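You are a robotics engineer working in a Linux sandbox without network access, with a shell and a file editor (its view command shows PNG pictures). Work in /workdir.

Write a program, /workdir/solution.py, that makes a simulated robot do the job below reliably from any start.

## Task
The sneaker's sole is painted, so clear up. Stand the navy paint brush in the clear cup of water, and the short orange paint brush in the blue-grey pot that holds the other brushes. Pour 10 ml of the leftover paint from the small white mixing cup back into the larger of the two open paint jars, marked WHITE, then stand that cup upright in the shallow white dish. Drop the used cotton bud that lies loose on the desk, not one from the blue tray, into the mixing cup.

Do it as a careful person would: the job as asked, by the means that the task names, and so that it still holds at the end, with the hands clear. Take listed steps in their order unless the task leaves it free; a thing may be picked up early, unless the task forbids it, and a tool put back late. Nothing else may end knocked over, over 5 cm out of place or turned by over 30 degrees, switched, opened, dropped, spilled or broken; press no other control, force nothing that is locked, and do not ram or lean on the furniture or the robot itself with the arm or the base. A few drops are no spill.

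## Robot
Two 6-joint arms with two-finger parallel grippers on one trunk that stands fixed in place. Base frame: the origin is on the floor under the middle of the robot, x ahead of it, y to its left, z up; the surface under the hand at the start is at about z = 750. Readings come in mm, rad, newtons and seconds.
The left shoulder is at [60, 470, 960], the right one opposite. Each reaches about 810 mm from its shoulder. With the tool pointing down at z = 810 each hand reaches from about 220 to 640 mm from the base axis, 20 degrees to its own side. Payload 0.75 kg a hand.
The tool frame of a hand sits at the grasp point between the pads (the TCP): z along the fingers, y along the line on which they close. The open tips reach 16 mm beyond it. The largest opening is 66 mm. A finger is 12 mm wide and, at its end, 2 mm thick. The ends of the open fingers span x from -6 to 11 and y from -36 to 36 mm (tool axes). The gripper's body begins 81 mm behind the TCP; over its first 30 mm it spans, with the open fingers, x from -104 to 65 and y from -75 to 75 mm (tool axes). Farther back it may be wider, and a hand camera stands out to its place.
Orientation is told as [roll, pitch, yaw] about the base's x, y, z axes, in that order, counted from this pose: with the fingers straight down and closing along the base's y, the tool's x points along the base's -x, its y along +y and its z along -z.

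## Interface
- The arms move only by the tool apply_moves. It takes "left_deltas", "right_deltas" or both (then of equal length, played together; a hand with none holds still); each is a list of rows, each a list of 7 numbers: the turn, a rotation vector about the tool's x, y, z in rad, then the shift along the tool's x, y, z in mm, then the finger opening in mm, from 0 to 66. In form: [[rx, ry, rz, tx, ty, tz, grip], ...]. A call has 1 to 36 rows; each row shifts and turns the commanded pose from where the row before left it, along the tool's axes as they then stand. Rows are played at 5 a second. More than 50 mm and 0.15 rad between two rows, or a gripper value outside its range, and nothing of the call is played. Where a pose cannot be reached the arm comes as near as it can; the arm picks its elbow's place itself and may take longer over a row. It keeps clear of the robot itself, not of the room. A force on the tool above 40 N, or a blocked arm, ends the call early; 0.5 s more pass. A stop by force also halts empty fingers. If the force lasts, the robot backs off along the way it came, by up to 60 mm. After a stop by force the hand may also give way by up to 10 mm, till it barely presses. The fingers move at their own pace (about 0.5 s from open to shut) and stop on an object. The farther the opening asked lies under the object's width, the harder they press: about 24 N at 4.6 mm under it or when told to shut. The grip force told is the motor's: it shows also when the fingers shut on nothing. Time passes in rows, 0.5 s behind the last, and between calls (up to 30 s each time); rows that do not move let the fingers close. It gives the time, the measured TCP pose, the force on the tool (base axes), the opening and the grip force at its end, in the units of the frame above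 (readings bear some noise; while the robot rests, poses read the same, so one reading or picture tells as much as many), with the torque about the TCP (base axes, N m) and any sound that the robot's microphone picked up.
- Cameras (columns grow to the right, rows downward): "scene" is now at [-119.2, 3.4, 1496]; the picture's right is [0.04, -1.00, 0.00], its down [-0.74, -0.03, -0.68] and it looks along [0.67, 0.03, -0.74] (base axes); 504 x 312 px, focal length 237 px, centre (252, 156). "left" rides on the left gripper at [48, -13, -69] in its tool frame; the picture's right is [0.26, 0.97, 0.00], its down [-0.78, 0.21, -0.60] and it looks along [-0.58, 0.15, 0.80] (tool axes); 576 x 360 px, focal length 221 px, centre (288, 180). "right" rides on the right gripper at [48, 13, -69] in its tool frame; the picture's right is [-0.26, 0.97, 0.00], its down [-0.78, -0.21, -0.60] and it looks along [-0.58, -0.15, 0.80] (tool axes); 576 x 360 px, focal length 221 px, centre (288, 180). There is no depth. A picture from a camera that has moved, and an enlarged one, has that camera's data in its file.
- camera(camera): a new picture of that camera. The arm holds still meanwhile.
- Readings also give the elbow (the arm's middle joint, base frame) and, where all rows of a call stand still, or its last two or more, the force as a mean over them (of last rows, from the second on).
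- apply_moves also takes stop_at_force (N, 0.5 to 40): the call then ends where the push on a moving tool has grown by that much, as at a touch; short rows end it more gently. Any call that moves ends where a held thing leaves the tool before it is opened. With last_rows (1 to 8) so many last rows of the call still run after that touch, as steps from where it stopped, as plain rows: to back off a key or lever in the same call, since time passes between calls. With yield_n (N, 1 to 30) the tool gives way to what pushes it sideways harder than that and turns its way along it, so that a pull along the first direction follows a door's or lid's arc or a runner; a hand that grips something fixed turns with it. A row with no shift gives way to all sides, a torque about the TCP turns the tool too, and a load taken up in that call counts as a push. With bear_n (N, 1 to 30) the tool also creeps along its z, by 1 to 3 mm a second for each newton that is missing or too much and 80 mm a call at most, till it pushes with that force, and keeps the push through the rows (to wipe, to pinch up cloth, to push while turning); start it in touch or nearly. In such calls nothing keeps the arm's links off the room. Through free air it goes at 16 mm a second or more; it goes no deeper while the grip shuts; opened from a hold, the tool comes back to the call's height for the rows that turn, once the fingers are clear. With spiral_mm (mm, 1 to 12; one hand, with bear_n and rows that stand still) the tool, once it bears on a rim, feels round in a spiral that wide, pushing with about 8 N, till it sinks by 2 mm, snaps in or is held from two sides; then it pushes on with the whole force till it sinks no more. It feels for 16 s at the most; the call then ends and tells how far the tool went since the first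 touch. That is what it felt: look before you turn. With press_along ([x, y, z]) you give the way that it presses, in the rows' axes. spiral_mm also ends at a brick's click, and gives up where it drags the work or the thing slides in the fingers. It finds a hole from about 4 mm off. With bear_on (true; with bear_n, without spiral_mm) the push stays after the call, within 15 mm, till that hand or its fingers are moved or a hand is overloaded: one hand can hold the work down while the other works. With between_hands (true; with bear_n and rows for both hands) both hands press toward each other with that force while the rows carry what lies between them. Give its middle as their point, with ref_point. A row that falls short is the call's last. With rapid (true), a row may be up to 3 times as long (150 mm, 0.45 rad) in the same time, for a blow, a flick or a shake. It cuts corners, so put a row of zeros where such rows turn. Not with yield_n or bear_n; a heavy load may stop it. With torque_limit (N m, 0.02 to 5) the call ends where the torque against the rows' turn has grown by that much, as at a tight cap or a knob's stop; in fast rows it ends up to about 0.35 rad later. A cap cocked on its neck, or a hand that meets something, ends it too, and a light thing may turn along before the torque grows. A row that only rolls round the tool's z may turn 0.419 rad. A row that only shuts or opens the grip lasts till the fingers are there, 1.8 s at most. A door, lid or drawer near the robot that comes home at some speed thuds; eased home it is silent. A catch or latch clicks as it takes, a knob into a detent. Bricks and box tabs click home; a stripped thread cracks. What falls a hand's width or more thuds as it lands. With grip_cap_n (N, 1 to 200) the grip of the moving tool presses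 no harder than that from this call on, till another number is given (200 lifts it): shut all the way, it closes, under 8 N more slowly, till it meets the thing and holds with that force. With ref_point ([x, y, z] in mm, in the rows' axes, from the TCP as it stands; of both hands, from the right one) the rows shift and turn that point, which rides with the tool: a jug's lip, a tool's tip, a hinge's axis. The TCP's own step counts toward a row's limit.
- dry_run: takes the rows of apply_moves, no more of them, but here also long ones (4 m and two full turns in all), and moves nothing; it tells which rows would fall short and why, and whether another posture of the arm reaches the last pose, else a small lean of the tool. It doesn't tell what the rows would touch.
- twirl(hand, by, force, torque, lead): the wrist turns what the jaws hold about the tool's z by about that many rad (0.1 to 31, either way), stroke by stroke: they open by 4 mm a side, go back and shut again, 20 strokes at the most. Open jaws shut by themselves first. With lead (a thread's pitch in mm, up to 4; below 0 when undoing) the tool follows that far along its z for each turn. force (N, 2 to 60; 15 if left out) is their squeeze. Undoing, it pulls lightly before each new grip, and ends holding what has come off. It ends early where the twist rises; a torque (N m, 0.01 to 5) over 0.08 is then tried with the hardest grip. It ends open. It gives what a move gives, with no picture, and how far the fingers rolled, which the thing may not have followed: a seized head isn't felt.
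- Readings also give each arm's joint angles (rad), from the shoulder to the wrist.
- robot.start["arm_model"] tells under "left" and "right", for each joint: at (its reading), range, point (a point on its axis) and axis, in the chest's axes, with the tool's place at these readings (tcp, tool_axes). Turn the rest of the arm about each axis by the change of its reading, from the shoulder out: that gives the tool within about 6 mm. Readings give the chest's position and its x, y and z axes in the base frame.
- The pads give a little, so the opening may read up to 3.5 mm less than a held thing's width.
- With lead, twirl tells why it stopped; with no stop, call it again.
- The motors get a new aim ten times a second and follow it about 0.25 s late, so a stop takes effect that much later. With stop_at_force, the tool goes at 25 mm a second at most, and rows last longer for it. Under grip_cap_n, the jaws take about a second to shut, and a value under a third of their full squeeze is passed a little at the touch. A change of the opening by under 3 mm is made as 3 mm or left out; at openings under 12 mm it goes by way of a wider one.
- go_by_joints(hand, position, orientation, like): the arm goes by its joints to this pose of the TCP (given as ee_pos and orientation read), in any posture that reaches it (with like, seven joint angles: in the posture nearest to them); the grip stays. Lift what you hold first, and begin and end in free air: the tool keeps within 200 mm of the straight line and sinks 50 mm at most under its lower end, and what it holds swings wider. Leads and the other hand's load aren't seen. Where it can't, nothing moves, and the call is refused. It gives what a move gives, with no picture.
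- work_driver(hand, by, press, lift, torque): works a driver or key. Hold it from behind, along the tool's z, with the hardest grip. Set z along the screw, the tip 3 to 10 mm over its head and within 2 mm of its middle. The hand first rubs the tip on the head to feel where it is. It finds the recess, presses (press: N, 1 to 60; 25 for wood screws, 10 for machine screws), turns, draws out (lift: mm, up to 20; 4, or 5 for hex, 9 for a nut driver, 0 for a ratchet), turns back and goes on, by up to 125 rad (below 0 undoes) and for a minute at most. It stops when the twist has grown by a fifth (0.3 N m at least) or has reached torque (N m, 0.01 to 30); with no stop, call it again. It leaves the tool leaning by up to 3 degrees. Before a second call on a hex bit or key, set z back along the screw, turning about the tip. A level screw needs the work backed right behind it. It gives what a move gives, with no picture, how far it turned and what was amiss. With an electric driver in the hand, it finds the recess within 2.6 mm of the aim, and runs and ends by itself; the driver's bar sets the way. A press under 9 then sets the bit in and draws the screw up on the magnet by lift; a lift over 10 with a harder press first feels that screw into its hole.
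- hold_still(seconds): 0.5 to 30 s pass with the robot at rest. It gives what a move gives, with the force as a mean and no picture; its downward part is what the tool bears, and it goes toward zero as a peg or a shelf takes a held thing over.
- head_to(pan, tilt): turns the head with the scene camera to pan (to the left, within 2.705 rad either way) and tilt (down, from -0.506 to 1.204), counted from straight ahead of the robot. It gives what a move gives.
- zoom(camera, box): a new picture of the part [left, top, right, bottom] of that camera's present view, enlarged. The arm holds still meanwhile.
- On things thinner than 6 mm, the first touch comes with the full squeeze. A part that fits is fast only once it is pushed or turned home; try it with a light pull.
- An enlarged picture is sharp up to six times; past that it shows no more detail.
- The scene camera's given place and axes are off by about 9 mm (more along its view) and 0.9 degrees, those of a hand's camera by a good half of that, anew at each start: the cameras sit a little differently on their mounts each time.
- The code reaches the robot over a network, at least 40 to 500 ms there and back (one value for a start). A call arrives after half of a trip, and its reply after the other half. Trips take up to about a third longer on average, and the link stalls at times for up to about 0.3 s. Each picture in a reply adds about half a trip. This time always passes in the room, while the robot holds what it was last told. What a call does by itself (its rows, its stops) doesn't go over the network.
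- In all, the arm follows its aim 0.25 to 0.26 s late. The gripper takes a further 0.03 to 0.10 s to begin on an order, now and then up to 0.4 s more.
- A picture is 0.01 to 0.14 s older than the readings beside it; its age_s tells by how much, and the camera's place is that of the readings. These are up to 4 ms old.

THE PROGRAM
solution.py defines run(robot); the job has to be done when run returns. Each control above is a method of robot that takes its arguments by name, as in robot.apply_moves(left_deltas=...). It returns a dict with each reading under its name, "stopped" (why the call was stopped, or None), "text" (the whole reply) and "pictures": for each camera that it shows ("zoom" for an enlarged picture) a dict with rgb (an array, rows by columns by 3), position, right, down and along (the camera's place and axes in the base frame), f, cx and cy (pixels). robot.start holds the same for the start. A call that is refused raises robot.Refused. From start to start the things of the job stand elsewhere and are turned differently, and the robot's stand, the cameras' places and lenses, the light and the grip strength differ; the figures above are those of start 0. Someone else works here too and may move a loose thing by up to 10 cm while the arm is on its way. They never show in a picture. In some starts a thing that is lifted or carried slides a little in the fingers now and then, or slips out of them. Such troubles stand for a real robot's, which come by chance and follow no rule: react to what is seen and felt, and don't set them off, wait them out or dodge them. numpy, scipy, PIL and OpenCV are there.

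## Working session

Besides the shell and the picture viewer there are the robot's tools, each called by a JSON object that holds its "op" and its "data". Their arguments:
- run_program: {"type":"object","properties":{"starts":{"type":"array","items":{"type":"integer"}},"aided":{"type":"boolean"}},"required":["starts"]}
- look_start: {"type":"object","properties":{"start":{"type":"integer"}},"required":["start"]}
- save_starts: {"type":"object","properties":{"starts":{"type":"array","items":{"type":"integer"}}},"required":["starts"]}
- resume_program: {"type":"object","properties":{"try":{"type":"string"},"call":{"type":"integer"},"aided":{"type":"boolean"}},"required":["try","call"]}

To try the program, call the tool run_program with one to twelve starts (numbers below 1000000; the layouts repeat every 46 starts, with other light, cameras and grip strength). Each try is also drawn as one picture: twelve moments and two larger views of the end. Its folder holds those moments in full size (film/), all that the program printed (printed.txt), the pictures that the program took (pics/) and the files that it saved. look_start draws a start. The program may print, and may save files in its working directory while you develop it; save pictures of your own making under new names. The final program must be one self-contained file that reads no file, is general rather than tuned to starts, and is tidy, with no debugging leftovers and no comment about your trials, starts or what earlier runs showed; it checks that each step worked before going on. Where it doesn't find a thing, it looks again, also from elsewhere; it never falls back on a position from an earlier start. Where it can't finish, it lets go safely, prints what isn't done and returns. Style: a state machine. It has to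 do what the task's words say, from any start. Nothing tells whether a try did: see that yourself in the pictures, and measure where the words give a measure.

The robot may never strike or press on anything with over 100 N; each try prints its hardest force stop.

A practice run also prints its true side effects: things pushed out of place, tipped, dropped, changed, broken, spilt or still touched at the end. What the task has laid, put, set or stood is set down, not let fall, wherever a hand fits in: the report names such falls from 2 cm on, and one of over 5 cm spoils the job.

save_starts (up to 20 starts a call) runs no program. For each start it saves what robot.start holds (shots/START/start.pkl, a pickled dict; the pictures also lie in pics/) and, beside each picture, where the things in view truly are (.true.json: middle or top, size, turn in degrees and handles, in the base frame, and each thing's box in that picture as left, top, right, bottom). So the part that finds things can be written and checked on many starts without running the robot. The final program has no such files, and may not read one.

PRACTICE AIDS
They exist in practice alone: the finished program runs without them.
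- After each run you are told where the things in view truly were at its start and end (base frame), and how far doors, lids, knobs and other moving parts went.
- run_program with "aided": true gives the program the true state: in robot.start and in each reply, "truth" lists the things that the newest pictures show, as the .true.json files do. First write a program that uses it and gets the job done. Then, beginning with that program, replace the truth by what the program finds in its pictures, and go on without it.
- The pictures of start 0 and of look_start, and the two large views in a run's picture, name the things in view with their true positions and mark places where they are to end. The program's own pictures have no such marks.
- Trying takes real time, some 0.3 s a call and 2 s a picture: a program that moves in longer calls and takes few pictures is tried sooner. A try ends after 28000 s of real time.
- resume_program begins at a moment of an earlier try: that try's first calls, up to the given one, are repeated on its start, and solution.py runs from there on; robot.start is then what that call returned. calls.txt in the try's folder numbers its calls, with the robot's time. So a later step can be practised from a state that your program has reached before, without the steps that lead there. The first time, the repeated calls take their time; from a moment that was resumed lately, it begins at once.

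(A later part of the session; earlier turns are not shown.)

{"op": "run_program", "data": {"starts": [22,25,26,27,28,29], "aided": true}}

```text
start 22: the program ran to its end; ended at 506 s after 338 calls; force stops 0; side effects: none; picture: runs/023_start22/film.png
truly, at the start (base frame, mm): navy paint brush middle [301.0, -348.0, 753.0], turned -20.0 degrees; rinsing cup middle [484.0, -113.0, 793.0], turned -58.0 degrees; short orange paint brush middle [293.0, -191.0, 753.0], turned 96.0 degrees; brush pot middle [505.0, -325.0, 800.0], turned 180.0 degrees; mixing cup middle [250.0, -50.0, 773.0], turned 30.0 degrees; white paint jar middle [313.0, 77.0, 771.0], turned 95.0 degrees; white paint dish middle [352.0, 327.0, 764.0], turned -101.0 degrees; cotton bud middle [523.0, 2.0, 752.0], turned 28.0 degrees; red paint brush middle [484.0, -332.0, 838.0], turned 179.0 degrees; yellow paint brush middle [484.0, -319.0, 837.0], turned -178.0 degrees; wax dauber middle [492.0, -242.0, 785.0], turned 180.0 degrees; yellow jar cap middle [484.0, 246.0, 789.0], turned -90.0 degrees; folded cleaning cloth middle [555.0, 110.0, 753.0], its own corners [[617.0, 180.0, 751.0], [610.0, 180.0, 753.0], [611.0, 176.0, 754.0], [615.0, 173.0, 756.0]], 27% lying open; yellow paint jar middle [484.0, 246.0, 771.0], turned -90.0 degrees; open wax tin middle [590.0, -295.0, 760.0], turned 180.0 degrees; red jar cap middle [547.0, 266.0, 789.0], turned -90.0 degrees
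truly, at the end (base frame, mm): navy paint brush middle [511.0, -129.0, 842.0], turned 152.0 degrees; rinsing cup middle [484.0, -113.0, 793.0], turned -58.0 degrees; brush pot middle [505.0, -325.0, 800.0], turned 180.0 degrees; mixing cup middle [351.0, 328.0, 780.0], turned 74.0 degrees; white paint jar middle [313.0, 77.0, 771.0], turned 95.0 degrees; white paint dish middle [352.0, 327.0, 764.0], turned -101.0 degrees; cotton bud middle [355.0, 312.0, 796.0], turned 106.0 degrees; black jar cap middle [486.0, 322.0, 789.0], turned -90.0 degrees; sponge middle [520.0, 530.0, 766.0]; small spray bottle middle [530.0, 670.0, 862.0], turned -150.0 degrees; black paint jar middle [486.0, 322.0, 771.0], turned -90.0 degrees; yellow jar cap middle [484.0, 246.0, 789.0], turned -90.0 degrees; yellow paint jar middle [484.0, 246.0, 771.0], turned -90.0 degrees; wax dauber middle [492.0, -242.0, 785.0], turned 180.0 degrees; red jar cap middle [547.0, 266.0, 789.0], turned -90.0 degrees; right desk drawer middle [309.0, -535.0, 633.0], slid to 0.0 (shut 0.0, open 220.0)
truly, parts that move: middle desk drawer slides from 0 (shut) to 220 (open) mm: 0 at the start, 0 to 0 on the way, 0 at the end; right desk drawer slides from 0 (shut) to 220 (open) mm: 0 at the start, 0 to 0 on the way, 0 at the end; left desk drawer slides from 0 (shut) to 220 (open) mm: 0 at the start, 0 to 0 on the way, 0 at the end
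trouble: the cotton bud is not in the hand

start 25: the program ran to its end; ended at 450 s after 294 calls; force stops 0; side effects: none; picture: runs/023_start25/film.png
truly, at the start (base frame, mm): navy paint brush middle [327.0, -90.0, 753.0], turned -64.0 degrees; rinsing cup middle [526.0, 67.0, 793.0], turned 3.0 degrees; short orange paint brush middle [337.0, 53.0, 753.0], turned 165.0 degrees; brush pot middle [555.0, -175.0, 800.0], turned 180.0 degrees; mixing cup middle [340.0, 170.0, 773.0], turned 154.0 degrees; white paint jar middle [419.0, 218.0, 771.0], turned 1.0 degrees; white paint dish middle [347.0, 305.0, 764.0], turned 112.0 degrees; red paint brush middle [535.0, -182.0, 838.0], turned 179.0 degrees; yellow paint brush middle [534.0, -169.0, 837.0], turned -178.0 degrees; wax dauber middle [542.0, -92.0, 785.0], turned 180.0 degrees; yellow jar cap middle [534.0, 396.0, 789.0], turned -90.0 degrees; yellow paint jar middle [534.0, 396.0, 771.0], turned -90.0 degrees; black jar cap middle [536.0, 472.0, 789.0], turned -90.0 degrees; open wax tin middle [640.0, -145.0, 760.0], turned 180.0 degrees; red jar cap middle [597.0, 416.0, 789.0], turned -90.0 degrees; black paint jar middle [536.0, 472.0, 771.0], turned -90.0 degrees
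truly, at the end (base frame, mm): rinsing cup middle [526.0, 67.0, 793.0], turned 3.0 degrees; brush pot middle [555.0, -175.0, 800.0], turned 180.0 degrees; mixing cup middle [345.0, 304.0, 780.0], turned -147.0 degrees; white paint jar middle [419.0, 218.0, 771.0], turned 1.0 degrees; white paint dish middle [347.0, 305.0, 764.0], turned 112.0 degrees; cotton bud middle [331.0, 312.0, 796.0], turned 150.0 degrees; black jar cap middle [536.0, 472.0, 789.0], turned -90.0 degrees; yellow jar cap middle [534.0, 396.0, 789.0], turned -90.0 degrees; black paint jar middle [536.0, 472.0, 771.0], turned -90.0 degrees; yellow paint jar middle [534.0, 396.0, 771.0], turned -90.0 degrees; kitchen scale tare button middle [554.0, -555.0, 769.0], slid to -0.0 (shut 0.0, open 2.0); red jar cap middle [597.0, 416.0, 789.0], turned -90.0 degrees; red paint jar middle [597.0, 416.0, 771.0], turned -90.0 degrees; right desk drawer middle [359.0, -385.0, 633.0], slid to 0.0 (shut 0.0, open 220.0); sponge middle [570.0, 680.0, 766.0]; kitchen scale middle [640.0, -500.0, 759.0], turned -90.0 degrees
truly, parts that move: right desk drawer slides from 0 (shut) to 220 (open) mm: 0 at the start, 0 to 0 on the way, 0 at the end; kitchen scale tare button slides from 0 (shut) to 2 (open) mm: -0 at the start, -0 to -0 on the way, -0 at the end; middle desk drawer slides from 0 (shut) to 220 (open) mm: 0 at the start, 0 to 0 on the way, 0 at the end

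start 26: the program ran to its end; ended at 638 s after 380 calls; force stops 0; side effects: none; picture: runs/023_start26/film.png
truly, at the start (base frame, mm): navy paint brush middle [333.0, -220.0, 753.0], turned -46.0 degrees; rinsing cup middle [455.0, -50.0, 793.0], turned -30.0 degrees; short orange paint brush middle [255.0, -77.0, 753.0], turned -149.0 degrees; brush pot middle [505.0, -225.0, 800.0], turned 180.0 degrees; mixing cup middle [257.0, 192.0, 773.0], turned -136.0 degrees; white paint jar middle [450.0, 254.0, 771.0], turned 125.0 degrees; white paint dish middle [353.0, 157.0, 764.0], turned -5.0 degrees; cotton bud middle [520.0, 60.0, 752.0], turned 132.0 degrees; yellow paint brush middle [484.0, -219.0, 837.0], turned -178.0 degrees; wax dauber middle [492.0, -142.0, 785.0], turned 180.0 degrees; open wax tin middle [590.0, -195.0, 760.0], turned 180.0 degrees; yellow jar cap middle [484.0, 346.0, 789.0], turned -90.0 degrees; yellow paint jar middle [484.0, 346.0, 771.0], turned -90.0 degrees; folded cleaning cloth middle [555.0, 210.0, 753.0], its own corners [[617.0, 280.0, 751.0], [610.0, 280.0, 753.0], [611.0, 276.0, 754.0], [615.0, 273.0, 756.0]], 27% lying open; red jar cap middle [547.0, 366.0, 789.0], turned -90.0 degrees; black jar cap middle [486.0, 422.0, 789.0], turned -90.0 degrees
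truly, at the end (base frame, mm): navy paint brush middle [424.0, -46.0, 842.0], turned -9.0 degrees; rinsing cup middle [455.0, -50.0, 793.0], turned -30.0 degrees; brush pot middle [505.0, -225.0, 800.0], turned 180.0 degrees; mixing cup middle [353.0, 157.0, 780.0], turned -72.0 degrees; white paint jar middle [450.0, 254.0, 771.0], turned 125.0 degrees; white paint dish middle [353.0, 157.0, 764.0], turned -5.0 degrees; cotton bud middle [357.0, 142.0, 796.0], turned -76.0 degrees; black jar cap middle [486.0, 422.0, 789.0], turned -90.0 degrees; yellow jar cap middle [484.0, 346.0, 789.0], turned -90.0 degrees; black paint jar middle [486.0, 422.0, 771.0], turned -90.0 degrees; yellow paint jar middle [484.0, 346.0, 771.0], turned -90.0 degrees; kitchen scale tare button middle [504.0, -605.0, 769.0], slid to -0.0 (shut 0.0, open 2.0); red jar cap middle [547.0, 366.0, 789.0], turned -90.0 degrees; yellow paint brush middle [484.0, -219.0, 837.0], turned -178.0 degrees; red paint jar middle [547.0, 366.0, 771.0], turned -90.0 degrees; sponge middle [520.0, 630.0, 766.0]
truly, parts that move: kitchen scale tare button slides from 0 (shut) to 2 (open) mm: -0 at the start, -0 to -0 on the way, -0 at the end; middle desk drawer slides from 0 (shut) to 220 (open) mm: 0 at the start, 0 to 0 on the way, 0 at the end

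start 27: the program ran to its end; ended at 527 s after 339 calls; force stops 0; side effects: none; picture: runs/023_start27/film.png
truly, at the start (base frame, mm): navy paint brush middle [301.0, -298.0, 753.0], turned 129.0 degrees; rinsing cup middle [408.0, -65.0, 793.0], turned 117.0 degrees; short orange paint brush middle [302.0, 20.0, 753.0], turned -169.0 degrees; brush pot middle [455.0, -225.0, 800.0], turned 180.0 degrees; mixing cup middle [287.0, 138.0, 773.0], turned -86.0 degrees; white paint jar middle [360.0, 266.0, 771.0], turned -139.0 degrees; white paint dish middle [298.0, 421.0, 764.0], turned -36.0 degrees; cotton bud middle [432.0, 95.0, 752.0], turned 71.0 degrees; yellow paint brush middle [434.0, -219.0, 837.0], turned -178.0 degrees; red paint brush middle [435.0, -232.0, 838.0], turned 179.0 degrees; wax dauber middle [442.0, -142.0, 785.0], turned 180.0 degrees; open wax tin middle [540.0, -195.0, 760.0], turned 180.0 degrees; grey insole middle [632.0, -77.0, 752.0], turned 3.0 degrees; yellow jar cap middle [434.0, 346.0, 789.0], turned -90.0 degrees; folded cleaning cloth middle [505.0, 210.0, 753.0], its own corners [[567.0, 280.0, 751.0], [560.0, 280.0, 753.0], [561.0, 276.0, 754.0], [565.0, 273.0, 756.0]], 27% lying open; brown sneaker middle [579.0, -335.0, 801.0], turned -176.0 degrees
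truly, at the end (base frame, mm): rinsing cup middle [408.0, -65.0, 793.0], turned 117.0 degrees; short orange paint brush middle [472.0, -224.0, 822.0], turned 59.0 degrees; brush pot middle [455.0, -225.0, 800.0], turned 180.0 degrees; mixing cup middle [298.0, 423.0, 780.0], turned -70.0 degrees; white paint jar middle [360.0, 266.0, 771.0], turned -139.0 degrees; white paint dish middle [298.0, 421.0, 764.0], turned -36.0 degrees; cotton bud middle [293.0, 441.0, 799.0], turned 106.0 degrees; black jar cap middle [436.0, 422.0, 789.0], turned -90.0 degrees; yellow jar cap middle [434.0, 346.0, 789.0], turned -90.0 degrees; black paint jar middle [436.0, 422.0, 771.0], turned -90.0 degrees; red paint brush middle [434.0, -231.0, 837.0], turned 179.0 degrees; yellow paint jar middle [434.0, 346.0, 771.0], turned -90.0 degrees; red jar cap middle [497.0, 366.0, 789.0], turned -90.0 degrees; kitchen scale tare button middle [454.0, -605.0, 769.0], slid to -0.0 (shut 0.0, open 2.0); yellow paint brush middle [434.0, -219.0, 837.0], turned -178.0 degrees; red paint jar middle [497.0, 366.0, 771.0], turned -90.0 degrees
truly, parts that move: kitchen scale tare button slides from 0 (shut) to 2 (open) mm: -0 at the start, -0 to -0 on the way, -0 at the end

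start 28: the program ran to its end; ended at 558 s after 300 calls; force stops 0; side effects: none; picture: runs/023_start28/film.png
truly, at the start (base frame, mm): navy paint brush middle [351.0, -165.0, 753.0], turned -164.0 degrees; rinsing cup middle [569.0, 9.0, 793.0], turned -2.0 degrees; short orange paint brush middle [341.0, -85.0, 753.0], turned 174.0 degrees; brush pot middle [505.0, -225.0, 800.0], turned 180.0 degrees; mixing cup middle [431.0, -13.0, 773.0], turned -141.0 degrees; white paint jar middle [398.0, 249.0, 771.0], turned -154.0 degrees; white paint dish middle [237.0, 188.0, 764.0], turned 178.0 degrees; cotton bud middle [487.0, 62.0, 752.0], turned -151.0 degrees; red paint brush middle [485.0, -232.0, 838.0], turned 179.0 degrees; yellow paint brush middle [484.0, -219.0, 837.0], turned -178.0 degrees; wax dauber middle [492.0, -142.0, 785.0], turned -180.0 degrees; open wax tin middle [590.0, -195.0, 760.0], turned 180.0 degrees; yellow jar cap middle [484.0, 346.0, 789.0], turned -90.0 degrees
truly, at the end (base frame, mm): navy paint brush middle [597.0, -8.0, 844.0], turned 144.0 degrees; rinsing cup middle [569.0, 9.0, 793.0], turned -2.0 degrees; brush pot middle [505.0, -225.0, 800.0], turned 180.0 degrees; mixing cup middle [235.0, 189.0, 780.0], turned 172.0 degrees; white paint jar middle [398.0, 249.0, 771.0], turned -153.0 degrees; white paint dish middle [237.0, 188.0, 764.0], turned 178.0 degrees; cotton bud middle [235.0, 198.0, 792.0], turned 96.0 degrees; black jar cap middle [486.0, 422.0, 789.0], turned -90.0 degrees; yellow jar cap middle [484.0, 346.0, 789.0], turned -90.0 degrees; black paint jar middle [486.0, 422.0, 771.0], turned -90.0 degrees; yellow paint jar middle [484.0, 346.0, 771.0], turned -90.0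 degrees; kitchen scale tare button middle [504.0, -605.0, 769.0], slid to -0.0 (shut 0.0, open 2.0); red jar cap middle [547.0, 366.0, 789.0], turned -90.0 degrees; red paint jar middle [547.0, 366.0, 771.0], turned -90.0 degrees; sponge middle [520.0, 630.0, 766.0]; green jar cap middle [610.0, 378.0, 789.0], turned -90.0 degrees
truly, parts that move: kitchen scale tare button slides from 0 (shut) to 2 (open) mm: -0 at the start, -0 to -0 on the way, -0 at the end; middle desk drawer slides from 0 (shut) to 220 (open) mm: 0 at the start, 0 to 0 on the way, 0 at the end

start 29: the program ran to its end; ended at 461 s after 320 calls; force stops 0; side effects: none; picture: runs/023_start29/film.png
truly, at the start (base frame, mm): navy paint brush middle [272.0, -350.0, 753.0], turned 151.0 degrees; rinsing cup middle [496.0, -163.0, 793.0], turned 180.0 degrees; short orange paint brush middle [374.0, -154.0, 753.0], turned 33.0 degrees; brush pot middle [505.0, -325.0, 800.0], turned 180.0 degrees; mixing cup middle [416.0, -35.0, 773.0], turned -129.0 degrees; white paint jar middle [338.0, 81.0, 771.0], turned 175.0 degrees; white paint dish middle [345.0, 327.0, 764.0], turned -47.0 degrees; yellow paint brush middle [484.0, -319.0, 837.0], turned -178.0 degrees; wax dauber middle [492.0, -242.0, 785.0], turned -180.0 degrees; yellow jar cap middle [484.0, 246.0, 789.0], turned -90.0 degrees; yellow paint jar middle [484.0, 246.0, 771.0], turned -90.0 degrees; folded cleaning cloth middle [555.0, 110.0, 753.0], its own corners [[617.0, 180.0, 751.0], [610.0, 181.0, 753.0], [611.0, 177.0, 754.0], [615.0, 173.0, 756.0]], 27% lying open; red jar cap middle [547.0, 266.0, 789.0], turned -90.0 degrees; black jar cap middle [486.0, 322.0, 789.0], turned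 -90.0 degrees; open wax tin middle [590.0, -295.0, 760.0], turned 180.0 degrees
truly, at the end (base frame, mm): navy paint brush middle [524.0, -178.0, 842.0], turned 150.0 degrees; rinsing cup middle [496.0, -163.0, 793.0], turned 180.0 degrees; brush pot middle [505.0, -325.0, 800.0], turned 180.0 degrees; mixing cup middle [345.0, 326.0, 780.0], turned -23.0 degrees; white paint jar middle [338.0, 81.0, 771.0], turned 175.0 degrees; white paint dish middle [345.0, 327.0, 764.0], turned -47.0 degrees; cotton bud middle [340.0, 343.0, 797.0], turned 105.0 degrees; black jar cap middle [486.0, 322.0, 789.0], turned -90.0 degrees; sponge middle [520.0, 530.0, 766.0]; small spray bottle middle [530.0, 670.0, 862.0], turned -150.0 degrees; black paint jar middle [486.0, 322.0, 771.0], turned -90.0 degrees; yellow jar cap middle [484.0, 246.0, 789.0], turned -90.0 degrees; wax dauber middle [492.0, -242.0, 785.0], turned -180.0 degrees; yellow paint jar middle [484.0, 246.0, 771.0], turned -90.0 degrees; red jar cap middle [547.0, 266.0, 789.0], turned -90.0 degrees; right desk drawer middle [309.0, -535.0, 633.0], slid to 0.0 (shut 0.0, open 220.0)
truly, parts that move: right desk drawer slides from 0 (shut) to 220 (open) mm: 0 at the start, 0 to 0 on the way, 0 at the end; small spray bottle trigger turns from 0 (shut) to 20 (open) degrees: -0 at the start, -0 to -0 on the way, -0 at the end; middle desk drawer slides from 0 (shut) to 220 (open) mm: 0 at the start, 0 to 0 on the way, 0 at the end
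```

```bash
cd /workdir && cat tmp/sm.sh && bash tmp/sm.sh 023_start{22,25,26,27,28,29} && wc src/*.py
```

```text
#!/bin/bash
# short summary of runs
for r in "$@"; do d=runs/$r; echo "## $r $(grep -E '^==' $d/dbg.txt | tail -1 | awk '{print $3}') $(grep -E 'level|DOSE' $d/dbg.txt | sed -E 's/ +level (cup|jar) \[ *([0-9.]+) +([0-9.-]+) *\].*/\1:\3/; s/ +DOSE /D/' | tr '\n' ' ') $(grep tilts $d/dbg.txt | tail -1)"; awk '/^==/{s=$2" "$3" call "$5} /!!/{print "  " s substr($0,1,150)} /relay|route/{print "  " $0}' $d/dbg.txt | head -${N:-8}; grep "not done" $d/printed.txt; done
## 023_start22 t=501 cup:20.8 jar:29.5 jar:38.5 D9.8     tilts [74.55]
  pick:bud t=382 call 248   !! Trouble('the cotton bud is not in the hand')
## 023_start25 t=444 cup:21.3 jar:26.5 jar:36.6 D11.6     tilts [73.]
## 023_start26 t=630 cup:21.8 jar:29.4 jar:37.2 D8.6 jar:37.7 D9.1 jar:38.2 D9.6     tilts [71.45 75.11 77.41]
     grasp right relay tilt -20 bank 0 skew 15 -1
## 023_start27 t=522 cup:22.0 jar:29.0 jar:36.8 D8.7 jar:36.8 D8.7 jar:38.1 D10.0     tilts [70.83 74.29 77.74]
## 023_start28 t=547 cup:21.9 jar:27.5 jar:36.3 D10.0     tilts [71.14]
## 023_start29 t=456 cup:20.9 jar:28.6 jar:36.7 D9.1 jar:37.2 D9.6     tilts [74.24 76.68]
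```

```bash
cd /workdir && cat src/a_geom.py src/b_arm.py src/c_vision.py
```

```text
"""Clears up the painting desk: brushes away, 10 ml of paint back, cup into the dish, bud into the cup.

The arms' readings are some degrees off, so every picture also refines a model of the arms and
cameras (Survey), and every move is planned in that model.  Lengths are in mm, angles in rad.
"""
import copy
import heapq
import itertools
from dataclasses import dataclass
from functools import partial

import cv2
import numpy as np
from scipy.ndimage import binary_dilation, gaussian_filter1d, label, map_coordinates
from scipy.optimize import brentq, minimize
from scipy.spatial.transform import Rotation

DEG = np.pi / 180
DESK = 750.0
AHEAD, UP = np.array([1.0, 0.0, 0.0]), np.array([0.0, 0.0, 1.0])
COMPASS = np.arange(0, 360, 15) * DEG
SIDE = {"left": 1.0, "right": -1.0}


class Trouble(Exception):
    """A step did not work out."""


# ---------------------------------------------------------------------------- geometry

def unit(v):
    return v / np.linalg.norm(v, axis=-1, keepdims=True)


def heading(angle):
    """Level unit vector(s) at this angle from the base's x."""
    return np.stack([np.cos(angle), np.sin(angle), np.zeros_like(angle, float)], -1)


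def bearing(vector):
    return np.arctan2(vector[..., 1], vector[..., 0])


def rot(vector):
    return Rotation.from_rotvec(vector).as_matrix()


def rotvec(matrix):
    return Rotation.from_matrix(matrix).as_rotvec()


def rot_z(angle):
    axes = np.zeros(np.shape(angle) + (3, 3))
    axes[..., 0, 0] = axes[..., 1, 1] = np.cos(angle)
    axes[..., 1, 0], axes[..., 0, 1], axes[..., 2, 2] = np.sin(angle), -np.sin(angle), 1
    return axes


def rot_y(angle):
    axes = np.zeros(np.shape(angle) + (3, 3))
    axes[..., 0, 0] = axes[..., 2, 2] = np.cos(angle)
    axes[..., 0, 2], axes[..., 2, 0], axes[..., 1, 1] = np.sin(angle), -np.sin(angle), 1
    return axes


def frame(axes, origin, own=(0, 0, 0)):
    """The pose(s) with these axes whose point `own` lies at `origin`."""
    origin = origin - (axes @ np.asarray(own, float)[..., None])[..., 0]
    pose = np.zeros(origin.shape[:-1] + (4, 4))
    pose[..., :3, :3], pose[..., :3, 3], pose[..., 3, 3] = axes, origin, 1
    return pose


def place(pose, points):
    return np.asarray(points, float) @ pose[:3, :3].T + pose[:3, 3]


def shifted(pose, shift):
    return frame(pose[..., :3, :3], pose[..., :3, 3] + shift)


def combinations(*values):
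    """One flat array for each list of values, which together hold every combination."""
    return [column.ravel() for column in np.meshgrid(*values, indexing="ij")]


def turned(pose, turn, pivot):
    return frame(rot(turn), pivot, pivot) @ pose


def gap(a, b):
    """Distance and angle between two poses."""
    return np.linalg.norm(a[:3, 3] - b[:3, 3]), np.linalg.norm(rotvec(a[:3, :3].T @ b[:3, :3]))


def between(a, b, shares):
    turn = rotvec(b[:3, :3] @ a[:3, :3].T)
    return [frame(rot(s * turn) @ a[:3, :3], a[:3, 3] + s * (b[:3, 3] - a[:3, 3])) for s in shares]


def tool_axes(yaw, tilt=0.0):
    """Fingers down, the camera on the side opposite to `yaw`; `tilt` lowers the camera's side."""
    return rot_z(yaw) @ rot_y(np.pi - tilt)


# ---------------------------------------------------------------------------- kinematics

UPPER_ARM = np.array([59.6, 0.0, 300.0])
FOREARM, WRIST_TO_TCP = 300.0, 199.8
JOINT_LOW = np.array([-2.0, -1.6, 0.5, -2.0, 0.3, -2.85])
JOINT_HIGH = np.array([2.0, 1.2, 2.85, 2.0, 2.05, 2.85])


def shoulder(hand):
    return np.array([60.0, 470.0 * SIDE[hand], 960.0])


def chain(hand, q):
    """The tool's pose, each joint's axis and a point on that axis."""
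    sign = -SIDE[hand]
    base = rot_z(sign * q[0])
    upper = base @ rot_y(q[1])
    fore = upper @ rot_y(q[2])
    rolled = fore @ rot_z(sign * q[3])
    bent = rolled @ rot_y(q[4])
    elbow = shoulder(hand) + upper @ UPPER_ARM
    wrist = elbow + FOREARM * fore[:, 2]
    axes = np.array([sign * UP, base[:, 1], base[:, 1], sign * fore[:, 2], rolled[:, 1], sign * bent[:, 2]])
    points = np.array([shoulder(hand), shoulder(hand), elbow, wrist, wrist, wrist])
    return frame(bent @ rot_z(sign * q[5]), wrist + WRIST_TO_TCP * bent[:, 2]), axes, points


def forward(hand, q):
    return chain(hand, q)[0]


def inverse(hand, pose):
    """Joint angles for the pose(s), elbow up; for one that is too far, the arm stretched toward it."""
    sign = -SIDE[hand]
    wrist = pose[..., :3, 3] - WRIST_TO_TCP * pose[..., :3, 2] - shoulder(hand)
    span, upper = np.linalg.norm(wrist, axis=-1), np.linalg.norm(UPPER_ARM)
    swing = bearing(wrist)
    slope = np.arccos(wrist[..., 2] / span)
    at_shoulder = np.arccos(np.clip((upper ** 2 + span ** 2 - FOREARM ** 2) / (2 * upper * span), -1, 1))
    at_wrist = np.arccos(np.clip((FOREARM ** 2 + span ** 2 - upper ** 2) / (2 * FOREARM * span), -1, 1))
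    lift = slope - at_shoulder - np.arctan2(UPPER_ARM[0], UPPER_ARM[2])
    rest = rot_y(-slope - at_wrist) @ rot_z(-swing) @ pose[..., :3, :3]
    return np.stack([sign * swing, lift, slope + at_wrist - lift, sign * np.arctan2(rest[..., 1, 2], rest[..., 0, 2]),
                     np.arccos(np.clip(rest[..., 2, 2], -1, 1)), sign * np.arctan2(rest[..., 2, 1], -rest[..., 2, 0])], -1)


def joint_room(q):
    """How far the joints are from the ends of the range in use; below zero outside it."""
    return np.minimum(q - JOINT_LOW, JOINT_HIGH - q).min(-1)


# ---------------------------------------------------------------------------- motion

OPEN = 66.0
FRICTION_LAG = DEG * np.array([[-0.25, -0.65, -0.45, -0.2, -0.2, -0.2],   # reading minus command, rising
                               [0.25, 1.5, 0.5, 0.2, 0.2, 0.2]])          # the same, falling
LEARNING = np.array([0.3, 0.8, 0.5, 0.3, 0.3, 0.3])                       # share of a new lag that is taken over


class Arm:
    """Drives one arm to wanted joint readings, leading each joint by what its friction takes."""

    def __init__(self, robot, hand):
        self.robot, self.hand = robot, hand
        self.grip = OPEN
        self.lag = FRICTION_LAG.copy()
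        self.falling = np.zeros(6, int)
        self.take(robot.start)
        self.aim = self.pose

    def take(self, reply):
        hand = self.hand
        axes = Rotation.from_euler("xyz", reply[hand + "_orientation"]).as_matrix() @ rot_y(np.pi)
        self.pose = frame(axes, reply[hand + "_ee_pos"])
        self.q = inverse(hand, self.pose)
        self.force = np.array(reply[hand + "_contact_force"])
        self.width = reply[hand + "_grip_width"]
        self.clock = reply["clock"]

    def rest(self, seconds=0.5):
        self.take(self.robot.hold_still(seconds=seconds))

    def go_afresh(self, pose):
        """Goes to a pose that is given outright, after which the commanded pose is known exactly."""
        angles = Rotation.from_matrix(pose[:3, :3] @ rot_y(np.pi)).as_euler("xyz")
        self.take(self.robot.go_by_joints(hand=self.hand, position=pose[:3, 3].tolist(), orientation=angles.tolist(),
                                          like=np.insert(inverse(self.hand, pose), 2, 0).tolist()))
        self.aim = pose

    def send(self, rows, **options):
        reply = self.robot.apply_moves(**{self.hand + "_deltas": rows}, **options)
        self.take(reply)
        if reply["stopped"]:
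            self.aim = self.pose
            raise Trouble(f"the {self.hand} arm was stopped: {reply['stopped']}")
        if "out of reach" in reply["text"]:
            self.go_afresh(self.pose)
            raise Trouble(f"the {self.hand} arm fell short of a pose")

    def play(self, aims, **options):
        """Sends the commanded poses as rows."""
        rows = []
        for aim in aims:
            distance, angle = gap(self.aim, aim)
            count = int(max(distance / 48, angle / 0.145)) + 1
            for pose in between(self.aim, aim, np.arange(1, count + 1) / count):
                step = np.linalg.inv(self.aim) @ pose
                rows.append([*map(float, rotvec(step[:3, :3])), *map(float, step[:3, 3]), float(self.grip)])
                self.aim = pose
        for first in range(0, len(rows), 36):
            self.send(rows[first:first + 36], **options)

    def follow(self, path, slack=0.25 * DEG):
        """Moves through the joint readings in `path`, a row for each; no joint turns back for less than `slack`."""
        command, expected = inverse(self.hand, self.aim), self.q.copy()
        lag, joints, driven, aims = self.lag.copy(), np.arange(6), np.zeros(6, bool), []
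        short = np.abs(np.array(path) - self.q).max(0) < 3 * DEG
        lag[self.falling[short], joints[short]] = self.trailing()[short]
        for q in path:
            falling = q < expected
            moves = np.abs(q - expected) > np.where(falling == self.falling, 0.1 * DEG, slack)
            self.falling[moves], expected[moves] = falling[moves], q[moves]
            command[moves] = (q - lag[self.falling, joints])[moves]
            driven |= moves
            aims.append(forward(self.hand, command))
        self.play(aims)
        self.lag[self.falling, joints] += driven * LEARNING * (self.trailing() - self.lag[self.falling, joints])

    def trailing(self):
        """Each joint's reading less its command, as far as friction and weight can account for it."""
        usual = FRICTION_LAG[self.falling, range(6)]
        return np.clip(self.q - inverse(self.hand, self.aim), usual - 1.5 * DEG, usual + 1.5 * DEG)

    def settle(self, q, within):
        for _ in range(3):
            distance, angle = gap(self.pose, forward(self.hand, q))
            if distance < within and angle < within * 0.5 * DEG:
                return
            self.follow([q])

    def set_grip(self, opening, **options):
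        self.grip = opening
        self.play([self.aim] * 3, **options)

    def touch_down(self):
        """Sinks in small steps till the desk holds the hand up, then takes the pressure off without lifting."""
        friction, pressed = max(self.force[2], 4), 0.0
        for _ in range(14):
            height = self.pose[2, 3]
            self.play([shifted(self.aim, -2 * UP)])
            sunk = height - self.pose[2, 3]
            pressed = max(pressed + 2 - sunk, 0)
            if sunk < 0.5 and (self.force[2] > friction + 4.5 or pressed > 6.5):
                return self.play([shifted(self.aim, pressed * UP)])
        raise Trouble(f"the {self.hand} hand does not meet the desk")


def paced(hand, path, step):
    """Resamples a joint path into rows of at most `step` mm that start and end gently."""
    path = np.array(path)
    poses = [forward(hand, q) for q in path]
    lengths = [max(d, 300 * a, 1e-6) for d, a in itertools.starmap(gap, itertools.pairwise(poses))]
    reach = np.r_[0, np.cumsum(lengths)]
    count = int(reach[-1] / step) + (3 if reach[-1] > step / 2 else 1)
    speed = np.minimum(1, np.minimum(np.arange(1, count + 1), np.arange(count, 0, -1)) / 2.5)
    stops = np.cumsum(speed) / speed.sum() * reach[-1]
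    return np.stack([np.interp(stops, reach, joint) for joint in path.T], 1)


# ---------------------------------------------------------------------------- the things

@dataclass(frozen=True)
class Round:
    """A thing that is known by a level circle: a bright rim `band` wide, or a dark disc if that is 0."""
    name: str
    radius: float
    level: float
    band: float
    colour: str
    girth: float
    height: float
    bore: tuple = ()   # heights and inner radii, from the floor to the rim

    def inner_radius(self, height):
        return np.interp(height, *zip(*self.bore))

    def volume(self, low, high):
        """The ml that fit in between two heights."""
        return np.pi * (self.inner_radius(np.linspace(low, high, 20)) ** 2).mean() * (high - low) / 1000

    def outline(self):
        """Points on the circle, the direction across it and the width of the band there."""
        across = heading(np.arange(32) * np.pi / 16)
        return self.radius * across + self.level * UP, across, np.full(32, self.band)


@dataclass(frozen=True)
class Stick:
    """A long thing lying along its own x, known by its shaft from `tail` to `neck`."""
    name: str
    length: float
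    tail: float
    neck: float
    thick: float
    colour: str

    @property
    def level(self):
        return self.thick / 2

    def axis(self, along):
        return np.multiply.outer(along, AHEAD) + self.level * UP

    def widths(self, along):
        if self.colour == "white":
            return np.where(np.abs(along) > 25, self.thick, 2.6)
        share = (along - self.tail) / (self.neck - self.tail)
        return np.interp(share, [0, 0.4, 0.75, 1], [3.6, 6.0, self.thick, 6.0])

    def outline(self):
        """Points along the shaft and, unless it is as pale as the desk, at its ends, where the band's width is 0."""
        along, ends = np.linspace(self.tail + 5, self.neck - 5, 24), 4 * (self.colour != "white")
        points = self.axis(np.r_[along, [self.tail] * ends, [self.neck] * ends]) - 0.5 * UP
        across = np.array([[0.0, 1, 0]] * 24 + [[-1, 0, 0]] * ends + [[1, 0, 0]] * ends)
        return points, across, np.r_[self.widths(along), np.zeros(2 * ends)]


CUP = Round("mixing cup", 26.3, 45.3, 1.4, "white", 27, 45.3, ((2, 19.6), (21.3, 21.7), (45.3, 25.7)))
JAR = Round("white paint jar", 18.75, 42.3, 1.8, "white", 21, 42.3, ((31.3, 19.9), (31.7, 18.3), (42.3, 18.1)))
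DISH = Round("white dish", 34.8, 29, 2.2, "white", 36, 29, ((7.5, 20), (29, 33.7)))
CUP_IN_DISH = Round("cup in the dish", 26.3, 52.8, 1.4, "white", 36, 52.8, ((9.5, 19.6), (28.8, 21.7), (52.8, 25.7)))
GLASS = Round("cup of water", 30.2, 59, 0, "water", 34, 85, ((5, 26), (85, 32.3)))
POT = Round("brush pot", 33.5, 100, 0, "slate", 38, 100, ((5, 31), (100, 33.5)))
CAPS = [Round(colour + " jar", 21.0, 44.2, 0, colour, 22, 45) for colour in ("yellow", "red", "green")]
NAVY = Stick("navy brush", 200, -100, 57.5, 7, "navy")
ORANGE = Stick("orange brush", 150, -75, 32.5, 7, "orange")
OTHER_BRUSH = Stick("brush in the pot", 190, -95, 45, 7, "warm")
BUD = Stick("cotton bud", 72, -35.5, 35.5, 5, "white")

HAS_COLOUR = {  # tests on the logarithm of red, green and blue against the desk's
    "white": lambda r, g, b: (g > -0.6) & (abs(r - g) < 0.07) & (abs(b - g) < 0.14),
    "water": lambda r, g, b: (-1.0 < g) & (g < -0.15) & (0.04 < g - r) & (g - r < 0.4) & (abs(b - g) < 0.12),
    "slate": lambda r, g, b: (g < -0.9) & (-0.1 < b - r) & (b - r < 0.7),
    "yellow": lambda r, g, b: (g > -0.6) & (g - b > 0.6),
    "red": lambda r, g, b: (r - g > 0.6) & (abs(g - b) < 0.4),
    "green": lambda r, g, b: (g - r > 0.35) & (g > b),
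    "navy": lambda r, g, b: (g < -0.15) & (b > g),
    "orange": lambda r, g, b: (r - b > 0.8) & (r - g > 0.27 * (r - b)) & (r - g < 0.6 * (r - b)),
    "warm": lambda r, g, b: r - b > 0.4,
}
CHANNEL = {  # weights of those logarithms under which a shaft or rim stands out, or a disc is dark
    "white": (0.33, 0.34, 0.33), "water": (0.6, 0.4, 0), "slate": (0.2, 0.4, 0.4), "yellow": (0, 0, 1),
    "red": (0, 0.5, 0.5), "green": (1, 0, 0), "navy": (-0.5, -0.5, 0), "orange": (0.5, 0, -1),
< truncated lines 359-410 >
...[self.f, 0, self.centre[0] - 0.5], [0, self.f, self.centre[1] - 0.5], [0, 0, 1]])
        warp, flags = lens @ to_camera[:3], cv2.INTER_LINEAR | cv2.WARP_INVERSE_MAP
        flat = cv2.warpPerspective(image, warp, grid.size, flags=flags, borderMode=cv2.BORDER_REPLICATE)
        known = cv2.warpPerspective(self.clear, warp, grid.size, flags=cv2.WARP_INVERSE_MAP) > 0
        columns, rows = np.arange(grid.size[0]), np.arange(grid.size[1])[:, None]
        return flat, known & (warp[2, 0] * columns + warp[2, 1] * rows + warp[2, 2] > 1)

    def desk_colour(self, area):
        flat, known = self.flatten(self.log, Grid(area.middle, DESK, area.half, 4))
        colours = flat[known] if known.sum() > 20 else self.log.reshape(-1, 3)
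        order = np.argsort(colours.min(1))
        return np.median(colours[order[len(order) // 2:len(order) * 5 // 6]], 0)


class Grid:
    """Pixels `step` mm apart on a level plane; the columns run along `yaw`."""

    def __init__(self, middle, z, half, step, yaw=0.0):
        self.size = tuple(2 * int(h / step) + 1 for h in half)
        axes = rot_z(yaw)[:, :2] * step
        corner = np.r_[middle[:2], z] - axes @ (np.array(self.size) // 2)
        self.to_base = np.vstack([np.column_stack([axes, corner]), [0, 0, 1]])

    def point(self, row, column):
        return (np.stack([column, row, np.ones_like(row)], -1) @ self.to_base.T)[..., :3]


@dataclass
class Area:
    middle: np.ndarray
    half: tuple

    def corners(self, height):
        ways = np.column_stack(combinations((1, -1), (1, -1), (0, 1)))
        return np.r_[self.middle[:2], DESK] + ways * [*self.half, height]

    def holds(self, points):
        return (np.abs(points[..., :2] - self.middle[:2]) <= self.half).all(-1)


WORK_AREA = Area(np.array([430.0, -20.0]), (235, 540))


def sample(image, pixels, order=1, mode="nearest"):
    return map_coordinates(image, [pixels[..., 1] - 0.5, pixels[..., 0] - 0.5], order=order, mode=mode)


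def edge_field(image, contrast):
    """Edges as complex numbers: twice the gradient's angle, and a length that levels off at 1."""
    smooth = cv2.GaussianBlur(image, (0, 0), 0.7)
    slope = np.atleast_3d(cv2.Sobel(smooth, cv2.CV_32F, 1, 0) + 1j * cv2.Sobel(smooth, cv2.CV_32F, 0, 1)) / 8
    return (slope ** 2).mean(2) / ((np.abs(slope) ** 2).mean(2) + (contrast / 2) ** 2)


def blurred(field, blur):
    return cv2.GaussianBlur(field.real, (0, 0), blur) + 1j * cv2.GaussianBlur(field.imag, (0, 0), blur)


def edge_votes(field, pixels, ahead):
    """How well the edges at these pixels run toward the pixels `ahead`, from -1 to 1."""
    way = (ahead - pixels) @ [1, 1j] + 1e-9
    return -(sample(field, pixels, mode="constant") * np.conj(way) / way).real


CLIMB_STEPS = np.array([np.zeros(6)] + [sign * row for sign in (1, -1) for row in [
    *np.eye(6), *(np.eye(6)[i] + way * np.eye(6)[j] for i in range(3) for j in range(3, 6) for way in (1, -1))]])


def best_climb(score, trials, fields, strides, apart):
    """The best score and change (turn, shift) that is reached uphill from the best few trials, field by field."""
    scores = np.concatenate([score(part, fields[0]) for part in np.array_split(trials, len(trials) // 500 + 1)])
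    starts, results = [], []
    for trial in trials[np.argsort(-scores)[:200]]:
        if len(starts) < 6 and all(np.abs(trial - other).max() > apart for other in starts):
            starts.append(trial)
    for change in starts:
        for field, stride in zip(fields, strides):
            for _ in range(15):
                values = score(change + stride * CLIMB_STEPS, field)
                change = change + stride * CLIMB_STEPS[values.argmax()]
                if values.argmax() == 0:
                    break
        results.append((values.max(), change))
    return max(results, key=lambda result: result[0])


def peaks(score, count, spacing):
    """Row and column of the best local maxima."""
    rows, columns = np.nonzero(score >= np.maximum(cv2.dilate(score, np.ones((spacing, spacing))), 1e-3))
    best = np.argsort(-score[rows, columns])[:count]
    return list(zip(rows[best], columns[best]))


def lying_at(state):
    """The frame(s) of a thing that is at x, y and turned by yaw."""
    return frame(rot_z(state[..., 2]), state * [1, 1, 0] + DESK * UP)


@dataclass
class Trace:
    """Where a picture shows a thing's outline: for each point found, a line through the picture."""
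    points: np.ndarray    # in the thing's own frame
    normals: np.ndarray   # across the outline in the picture
    offsets: np.ndarray   # of that line from the picture's centre, in focal lengths
    sigmas: np.ndarray
    shown: float          # share of the outline that is in view
    quality: float        # how clearly that share shows, 0 to 1
    shift: float          # mm between the outline and where it was expected

    @property
    def clear(self):
        return self.quality > 0.7 and self.shown > 0.3

    @property
    def missing(self):
        return self.quality < 0.7 and self.shown > 0.3


def trace(view, thing, pose, reach):
    """Follows a thing's outline in the picture, up to `reach` mm from where `pose` puts it."""
    own, across, widths = thing.outline()
    shown = view.sees(place(pose, own))
    if isinstance(thing, Round) and thing in CAPS:   # only against the desk is a cap's edge clear
        shown &= (across @ pose[:3, :3].T) @ unit(pose[:3, 3] + thing.level * UP - view.pose[:3, 3]) > -0.05
    if shown.sum() < 8:
        return Trace(own[:0], np.zeros((0, 2)), np.zeros(0), np.zeros(0), shown.mean(), 0.0, 0.0)
    own, across, widths = own[shown], across[shown], widths[shown]
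    points = place(pose, own)
    pixels, depth = view.project(points)
    scale = view.f / depth
    tangents = unit(view.project(place(pose, own + 0.2 * np.cross(UP, across)))[0] - pixels)
    outward = view.project(place(pose, own + across))[0] - pixels
    normals = tangents[:, ::-1] * [1, -1]
    normals *= np.sign((normals * outward).sum(1))[:, None]
    is_stick = isinstance(thing, Stick)
    half = np.maximum(0.9, widths / 2 * (scale if is_stick else (normals * outward).sum(1)))
    pitch = max(0.5, np.median(scale) * np.clip(reach / 25, 1 / 6, 1 / 3))
    farthest = int(reach * np.median(scale) / pitch)
    steps = np.arange(-farthest - farthest // 3 - 5, farthest + farthest // 3 + 6) * pitch
    spread = np.where(widths > 0, 1.0, 0.3 if is_stick else 1.0) * np.maximum(scale, 1)
    image = view.channel(thing.colour)

    def slopes(aside):
        spots = pixels[:, None] + (steps + aside[:, None])[..., None] * normals[:, None]
        profile = np.mean([sample(image, spots + (k * spread[:, None] * tangents)[:, None])
                           for k in (-1.4, -0.7, 0, 0.7, 1.4)], 0)
        return 3 * gaussian_filter1d(profile, 1.5, order=1, mode="nearest")

    rising, falling = slopes(-half * (widths > 0)), -slopes(half * (widths > 0))
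    band = rising + falling
    if not is_stick:   # a rim that is wide enough to show both edges may be darker than what lies beside it
        band = np.where(half[:, None] > 1.2, np.maximum(rising, -0.6 * rising) + np.maximum(falling, -0.6 * falling), band)
    response = np.where((widths > 0)[:, None], band / 2, falling if is_stick else rising) / CONTRAST.get(thing.colour, 0.15)
    clarity = np.tanh(cv2.dilate(response, np.ones((1, 3))).clip(0))
    bulge = own[:, 0] * (normals @ normals[0]) * (widths > 0) if is_stick else np.ones(len(own))
    whole, third = np.arange(-farthest, farthest + 1), np.arange(-(farthest // 3), farthest // 3 + 1)
    shifts = np.column_stack(combinations(whole, whole, third))   # in the picture, and a turn or a change of size
    lengths = np.linalg.norm(shifts * [1, 1, 3], axis=1)
    shifts, lengths = shifts[lengths <= farthest], lengths[lengths <= farthest]
    bins = np.rint(shifts @ np.vstack([normals.T, bulge / (np.abs(bulge).max() + 1e-9)])).astype(int) + len(steps) // 2
    rows = np.arange(len(own))
    best = ((clarity + 0.3 * np.tanh(response / 2))[rows, bins].mean(1) - 1e-3 * lengths).argmax()
    window = bins[best][:, None] + np.arange(-3, 4)
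    top = window[rows, response[rows[:, None], window].argmax(1)]
    before, peak, after = (response[rows, top + k] for k in (-1, 0, 1))
    good = (peak > 0.4) & (peak >= before) & (peak >= after)
    moved = steps[top] + pitch * (before - after) / np.minimum(2 * (before - 2 * peak + after), -1e-9)
    offsets = (((pixels - view.centre) * normals).sum(1) + moved) / view.f
    sigmas = np.hypot(0.5 / view.f, 0.4 / depth) * np.where(is_stick & (widths == 0), 2.5, 1)
    return Trace(own[good], normals[good], offsets[good], sigmas[good], shown.mean(),
                 clarity[rows, bins[best]].mean(), lengths[best] * pitch / np.median(scale))


def find_round(view, thing, area):
    """Places that show this round thing's circle and colour."""
    grid = Grid(area.middle, DESK + thing.level, np.add(area.half, thing.radius), 1.0)
    flat, known = view.flatten(view.log, grid)
    field = edge_field(flat @ np.float32(CHANNEL[thing.colour]), CONTRAST.get(thing.colour, 0.15)) * known
    span = np.arange(-int(thing.radius) - 3, int(thing.radius) + 4)
    spots = span + 1j * span[:, None]
    ring = np.exp(-0.5 * (np.abs(spots) - thing.radius) ** 2)
    ring = ring / ring.sum() * np.exp(2j * np.angle(spots))
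    score = sum(cv2.filter2D(np.float32(part(field)), -1, np.float32(part(ring)), borderType=cv2.BORDER_CONSTANT)
                for part in (np.real, np.imag))
    desk, inside = view.desk_colour(area), spots[np.abs(spots) < 0.8 * thing.radius]
    found = []
    for row, column in peaks(score, 25, 9):
        middle = grid.point(row, column)
        if area.holds(middle):
            rows = np.clip(row + inside.imag.astype(int), 0, flat.shape[0] - 1)
            columns = np.clip(column + inside.real.astype(int), 0, flat.shape[1] - 1)
            disc = flat[rows, columns][known[rows, columns]]
            if len(disc) > len(inside) / 2 and HAS_COLOUR[thing.colour](*(np.median(disc, 0) - desk)):
                found.append((score[row, column], np.r_[middle[:2], 0.0]))
    if thing is JAR:   # its lid shows the same ring, but no wall under it
        edges = blurred(edge_field(view.log, 0.06), 1)
        for index, (score, state) in enumerate(found):
            around = heading(bearing(view.pose[:2, 3] - state[:2]) + np.linspace(-1.3, 1.3, 16))
            foot = place(lying_at(state), 20.5 * np.stack([around, around + 0.01 * np.cross(UP, around)]))
            found[index] = (score + edge_votes(edges, *view.project(foot)[0]).mean(), state)
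    return sorted(found, key=lambda candidate: -candidate[0])


def find_lines(area, level, step, turn, reach, rate):
    """The best lines in an area, as (score, state); `rate(grid)` scores those along a grid's rows."""
    found = []
    for yaw in np.arange(0, np.pi, turn):
        grid = Grid(area.middle, DESK + level, np.abs(rot_z(yaw)[:2, :2]) @ area.half + reach, step, yaw)
        score = rate(grid)
        found += [(score[peak], np.r_[grid.point(*peak)[:2], yaw]) for peak in peaks(score, 6, 15)]
    apart = []
    for score, state in sorted(found, key=lambda candidate: -candidate[0]):
        if area.holds(state) and all(np.linalg.norm(state[:2] - other[:2]) > 30 for _, other in apart):
            apart.append((score, state))
    return apart


def beside(image, rows, columns=0):
    """The image moved by so many rows and columns, one way and the other."""
    return [np.roll(image, (way * rows, way * columns), (0, 1)) for way in (1, -1)]


def ridges(image, rows, slack=0.0):
    """How much brighter each pixel is than both of those so many rows away."""
    above, below = (image - other for other in beside(image, rows))
    return np.minimum((above + below) / 2, 3 * np.minimum(above, below) + slack)


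def find_bud(view, area):
    """Places on the bare desk that show a fine line with a bright bulb at each end."""
    tint = view.log - view.desk_colour(area)
    image = np.dstack([view.channel("white"), np.float32((np.ptp(tint, axis=2) < 0.25) & (tint.min(2) > -0.8))])

    def rate(grid):
        flat, known = view.flatten(image, grid)
        gray = cv2.GaussianBlur(flat[..., 0], (0, 0), 2.5, sigmaY=0.5)
        bright = cv2.dilate(np.tanh(ridges(gray, 4, 0.03) / 0.1), np.ones((3, 1)))
        fine = cv2.dilate(np.tanh((2 * gray - sum(beside(gray, 2))) / 0.12), np.ones((3, 1)))
        line, bare = cv2.blur(fine, (65, 1)), cv2.blur(flat[..., 1] * known, (81, 13))
        around = np.maximum(*beside(cv2.blur(fine, (15, 1)), 0, 47)) + np.maximum(*beside(line, 10))
        return ((np.minimum(*beside(bright, 0, 29)) + line) / 2 - 0.35 * around) * np.clip(4 * bare - 3, 0, 1)

    return [(score, state) for score, state in find_lines(area, BUD.level, 1.0, 4 * DEG, 55, rate) if score > 0.5]


def find_brush(view, thing, area):
    """Places that show a handle of this brush's colour."""
    image = view.channel(thing.colour)
    if thing is NAVY:   # closes the gloss along the handle
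        image = cv2.morphologyEx(image, cv2.MORPH_CLOSE, np.ones((3, 3)))

    def rate(grid):
        flat, known = view.flatten(image, grid)
        ridge = ridges(cv2.GaussianBlur(flat, (0, 0), 2.5, sigmaY=0.6), 4)
        return cv2.blur(np.clip(ridge / 0.5, -0.3, 1) * known, (int((thing.neck - thing.tail) / 1.5), 1))

    lines = find_lines(area, thing.level, 1.5, 2 * DEG, thing.length / 2, rate)
    return [(score, brush_state(view, image, thing, line)) for score, line in lines[:2]]


def brush_state(view, image, thing, line):
    """Finds from its taper where along this line a brush's handle lies, and which way round."""
    flat, known = view.flatten(image, Grid(line, DESK + thing.level, (170, 8), 0.5, line[2]))
    ground = np.minimum(flat[0], flat[-1])
    depth = np.median((flat - ground).max(0)[260:420])
    widths = 0.5 * np.clip(2 * (flat - ground) / max(depth, 0.1) - 0.5, 0, 1).sum(0)
    usable = known.all(0) & (np.maximum(flat[0], flat[-1]) < np.median(ground) + depth / 2)
    along, best = np.linspace(-170, 170, len(widths)), (np.inf, 0, 0)
    for way, shift in itertools.product((1, -1), np.arange(-80.0, 81)):
        own = way * (along - shift)
        expected = np.where((own > thing.tail) & (own < thing.neck), thing.widths(own), 0)
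        errors = np.abs(widths - expected)
        errors = np.where((own > thing.neck) & (own < thing.length / 2), np.abs(widths - 2) / 2, errors)
        best = min(best, (errors[usable].sum(), way, shift))
    _, way, shift = best
    return np.r_[line[:2] + shift * heading(line[2])[:2], line[2] + (way < 0) * np.pi]


def find(view, thing, area):
    """Places in the area where the picture may show the thing, as (score, state), best first."""
    if thing is BUD:
        return find_bud(view, area)
    return (find_round if isinstance(thing, Round) else find_brush)(view, thing, area)
```

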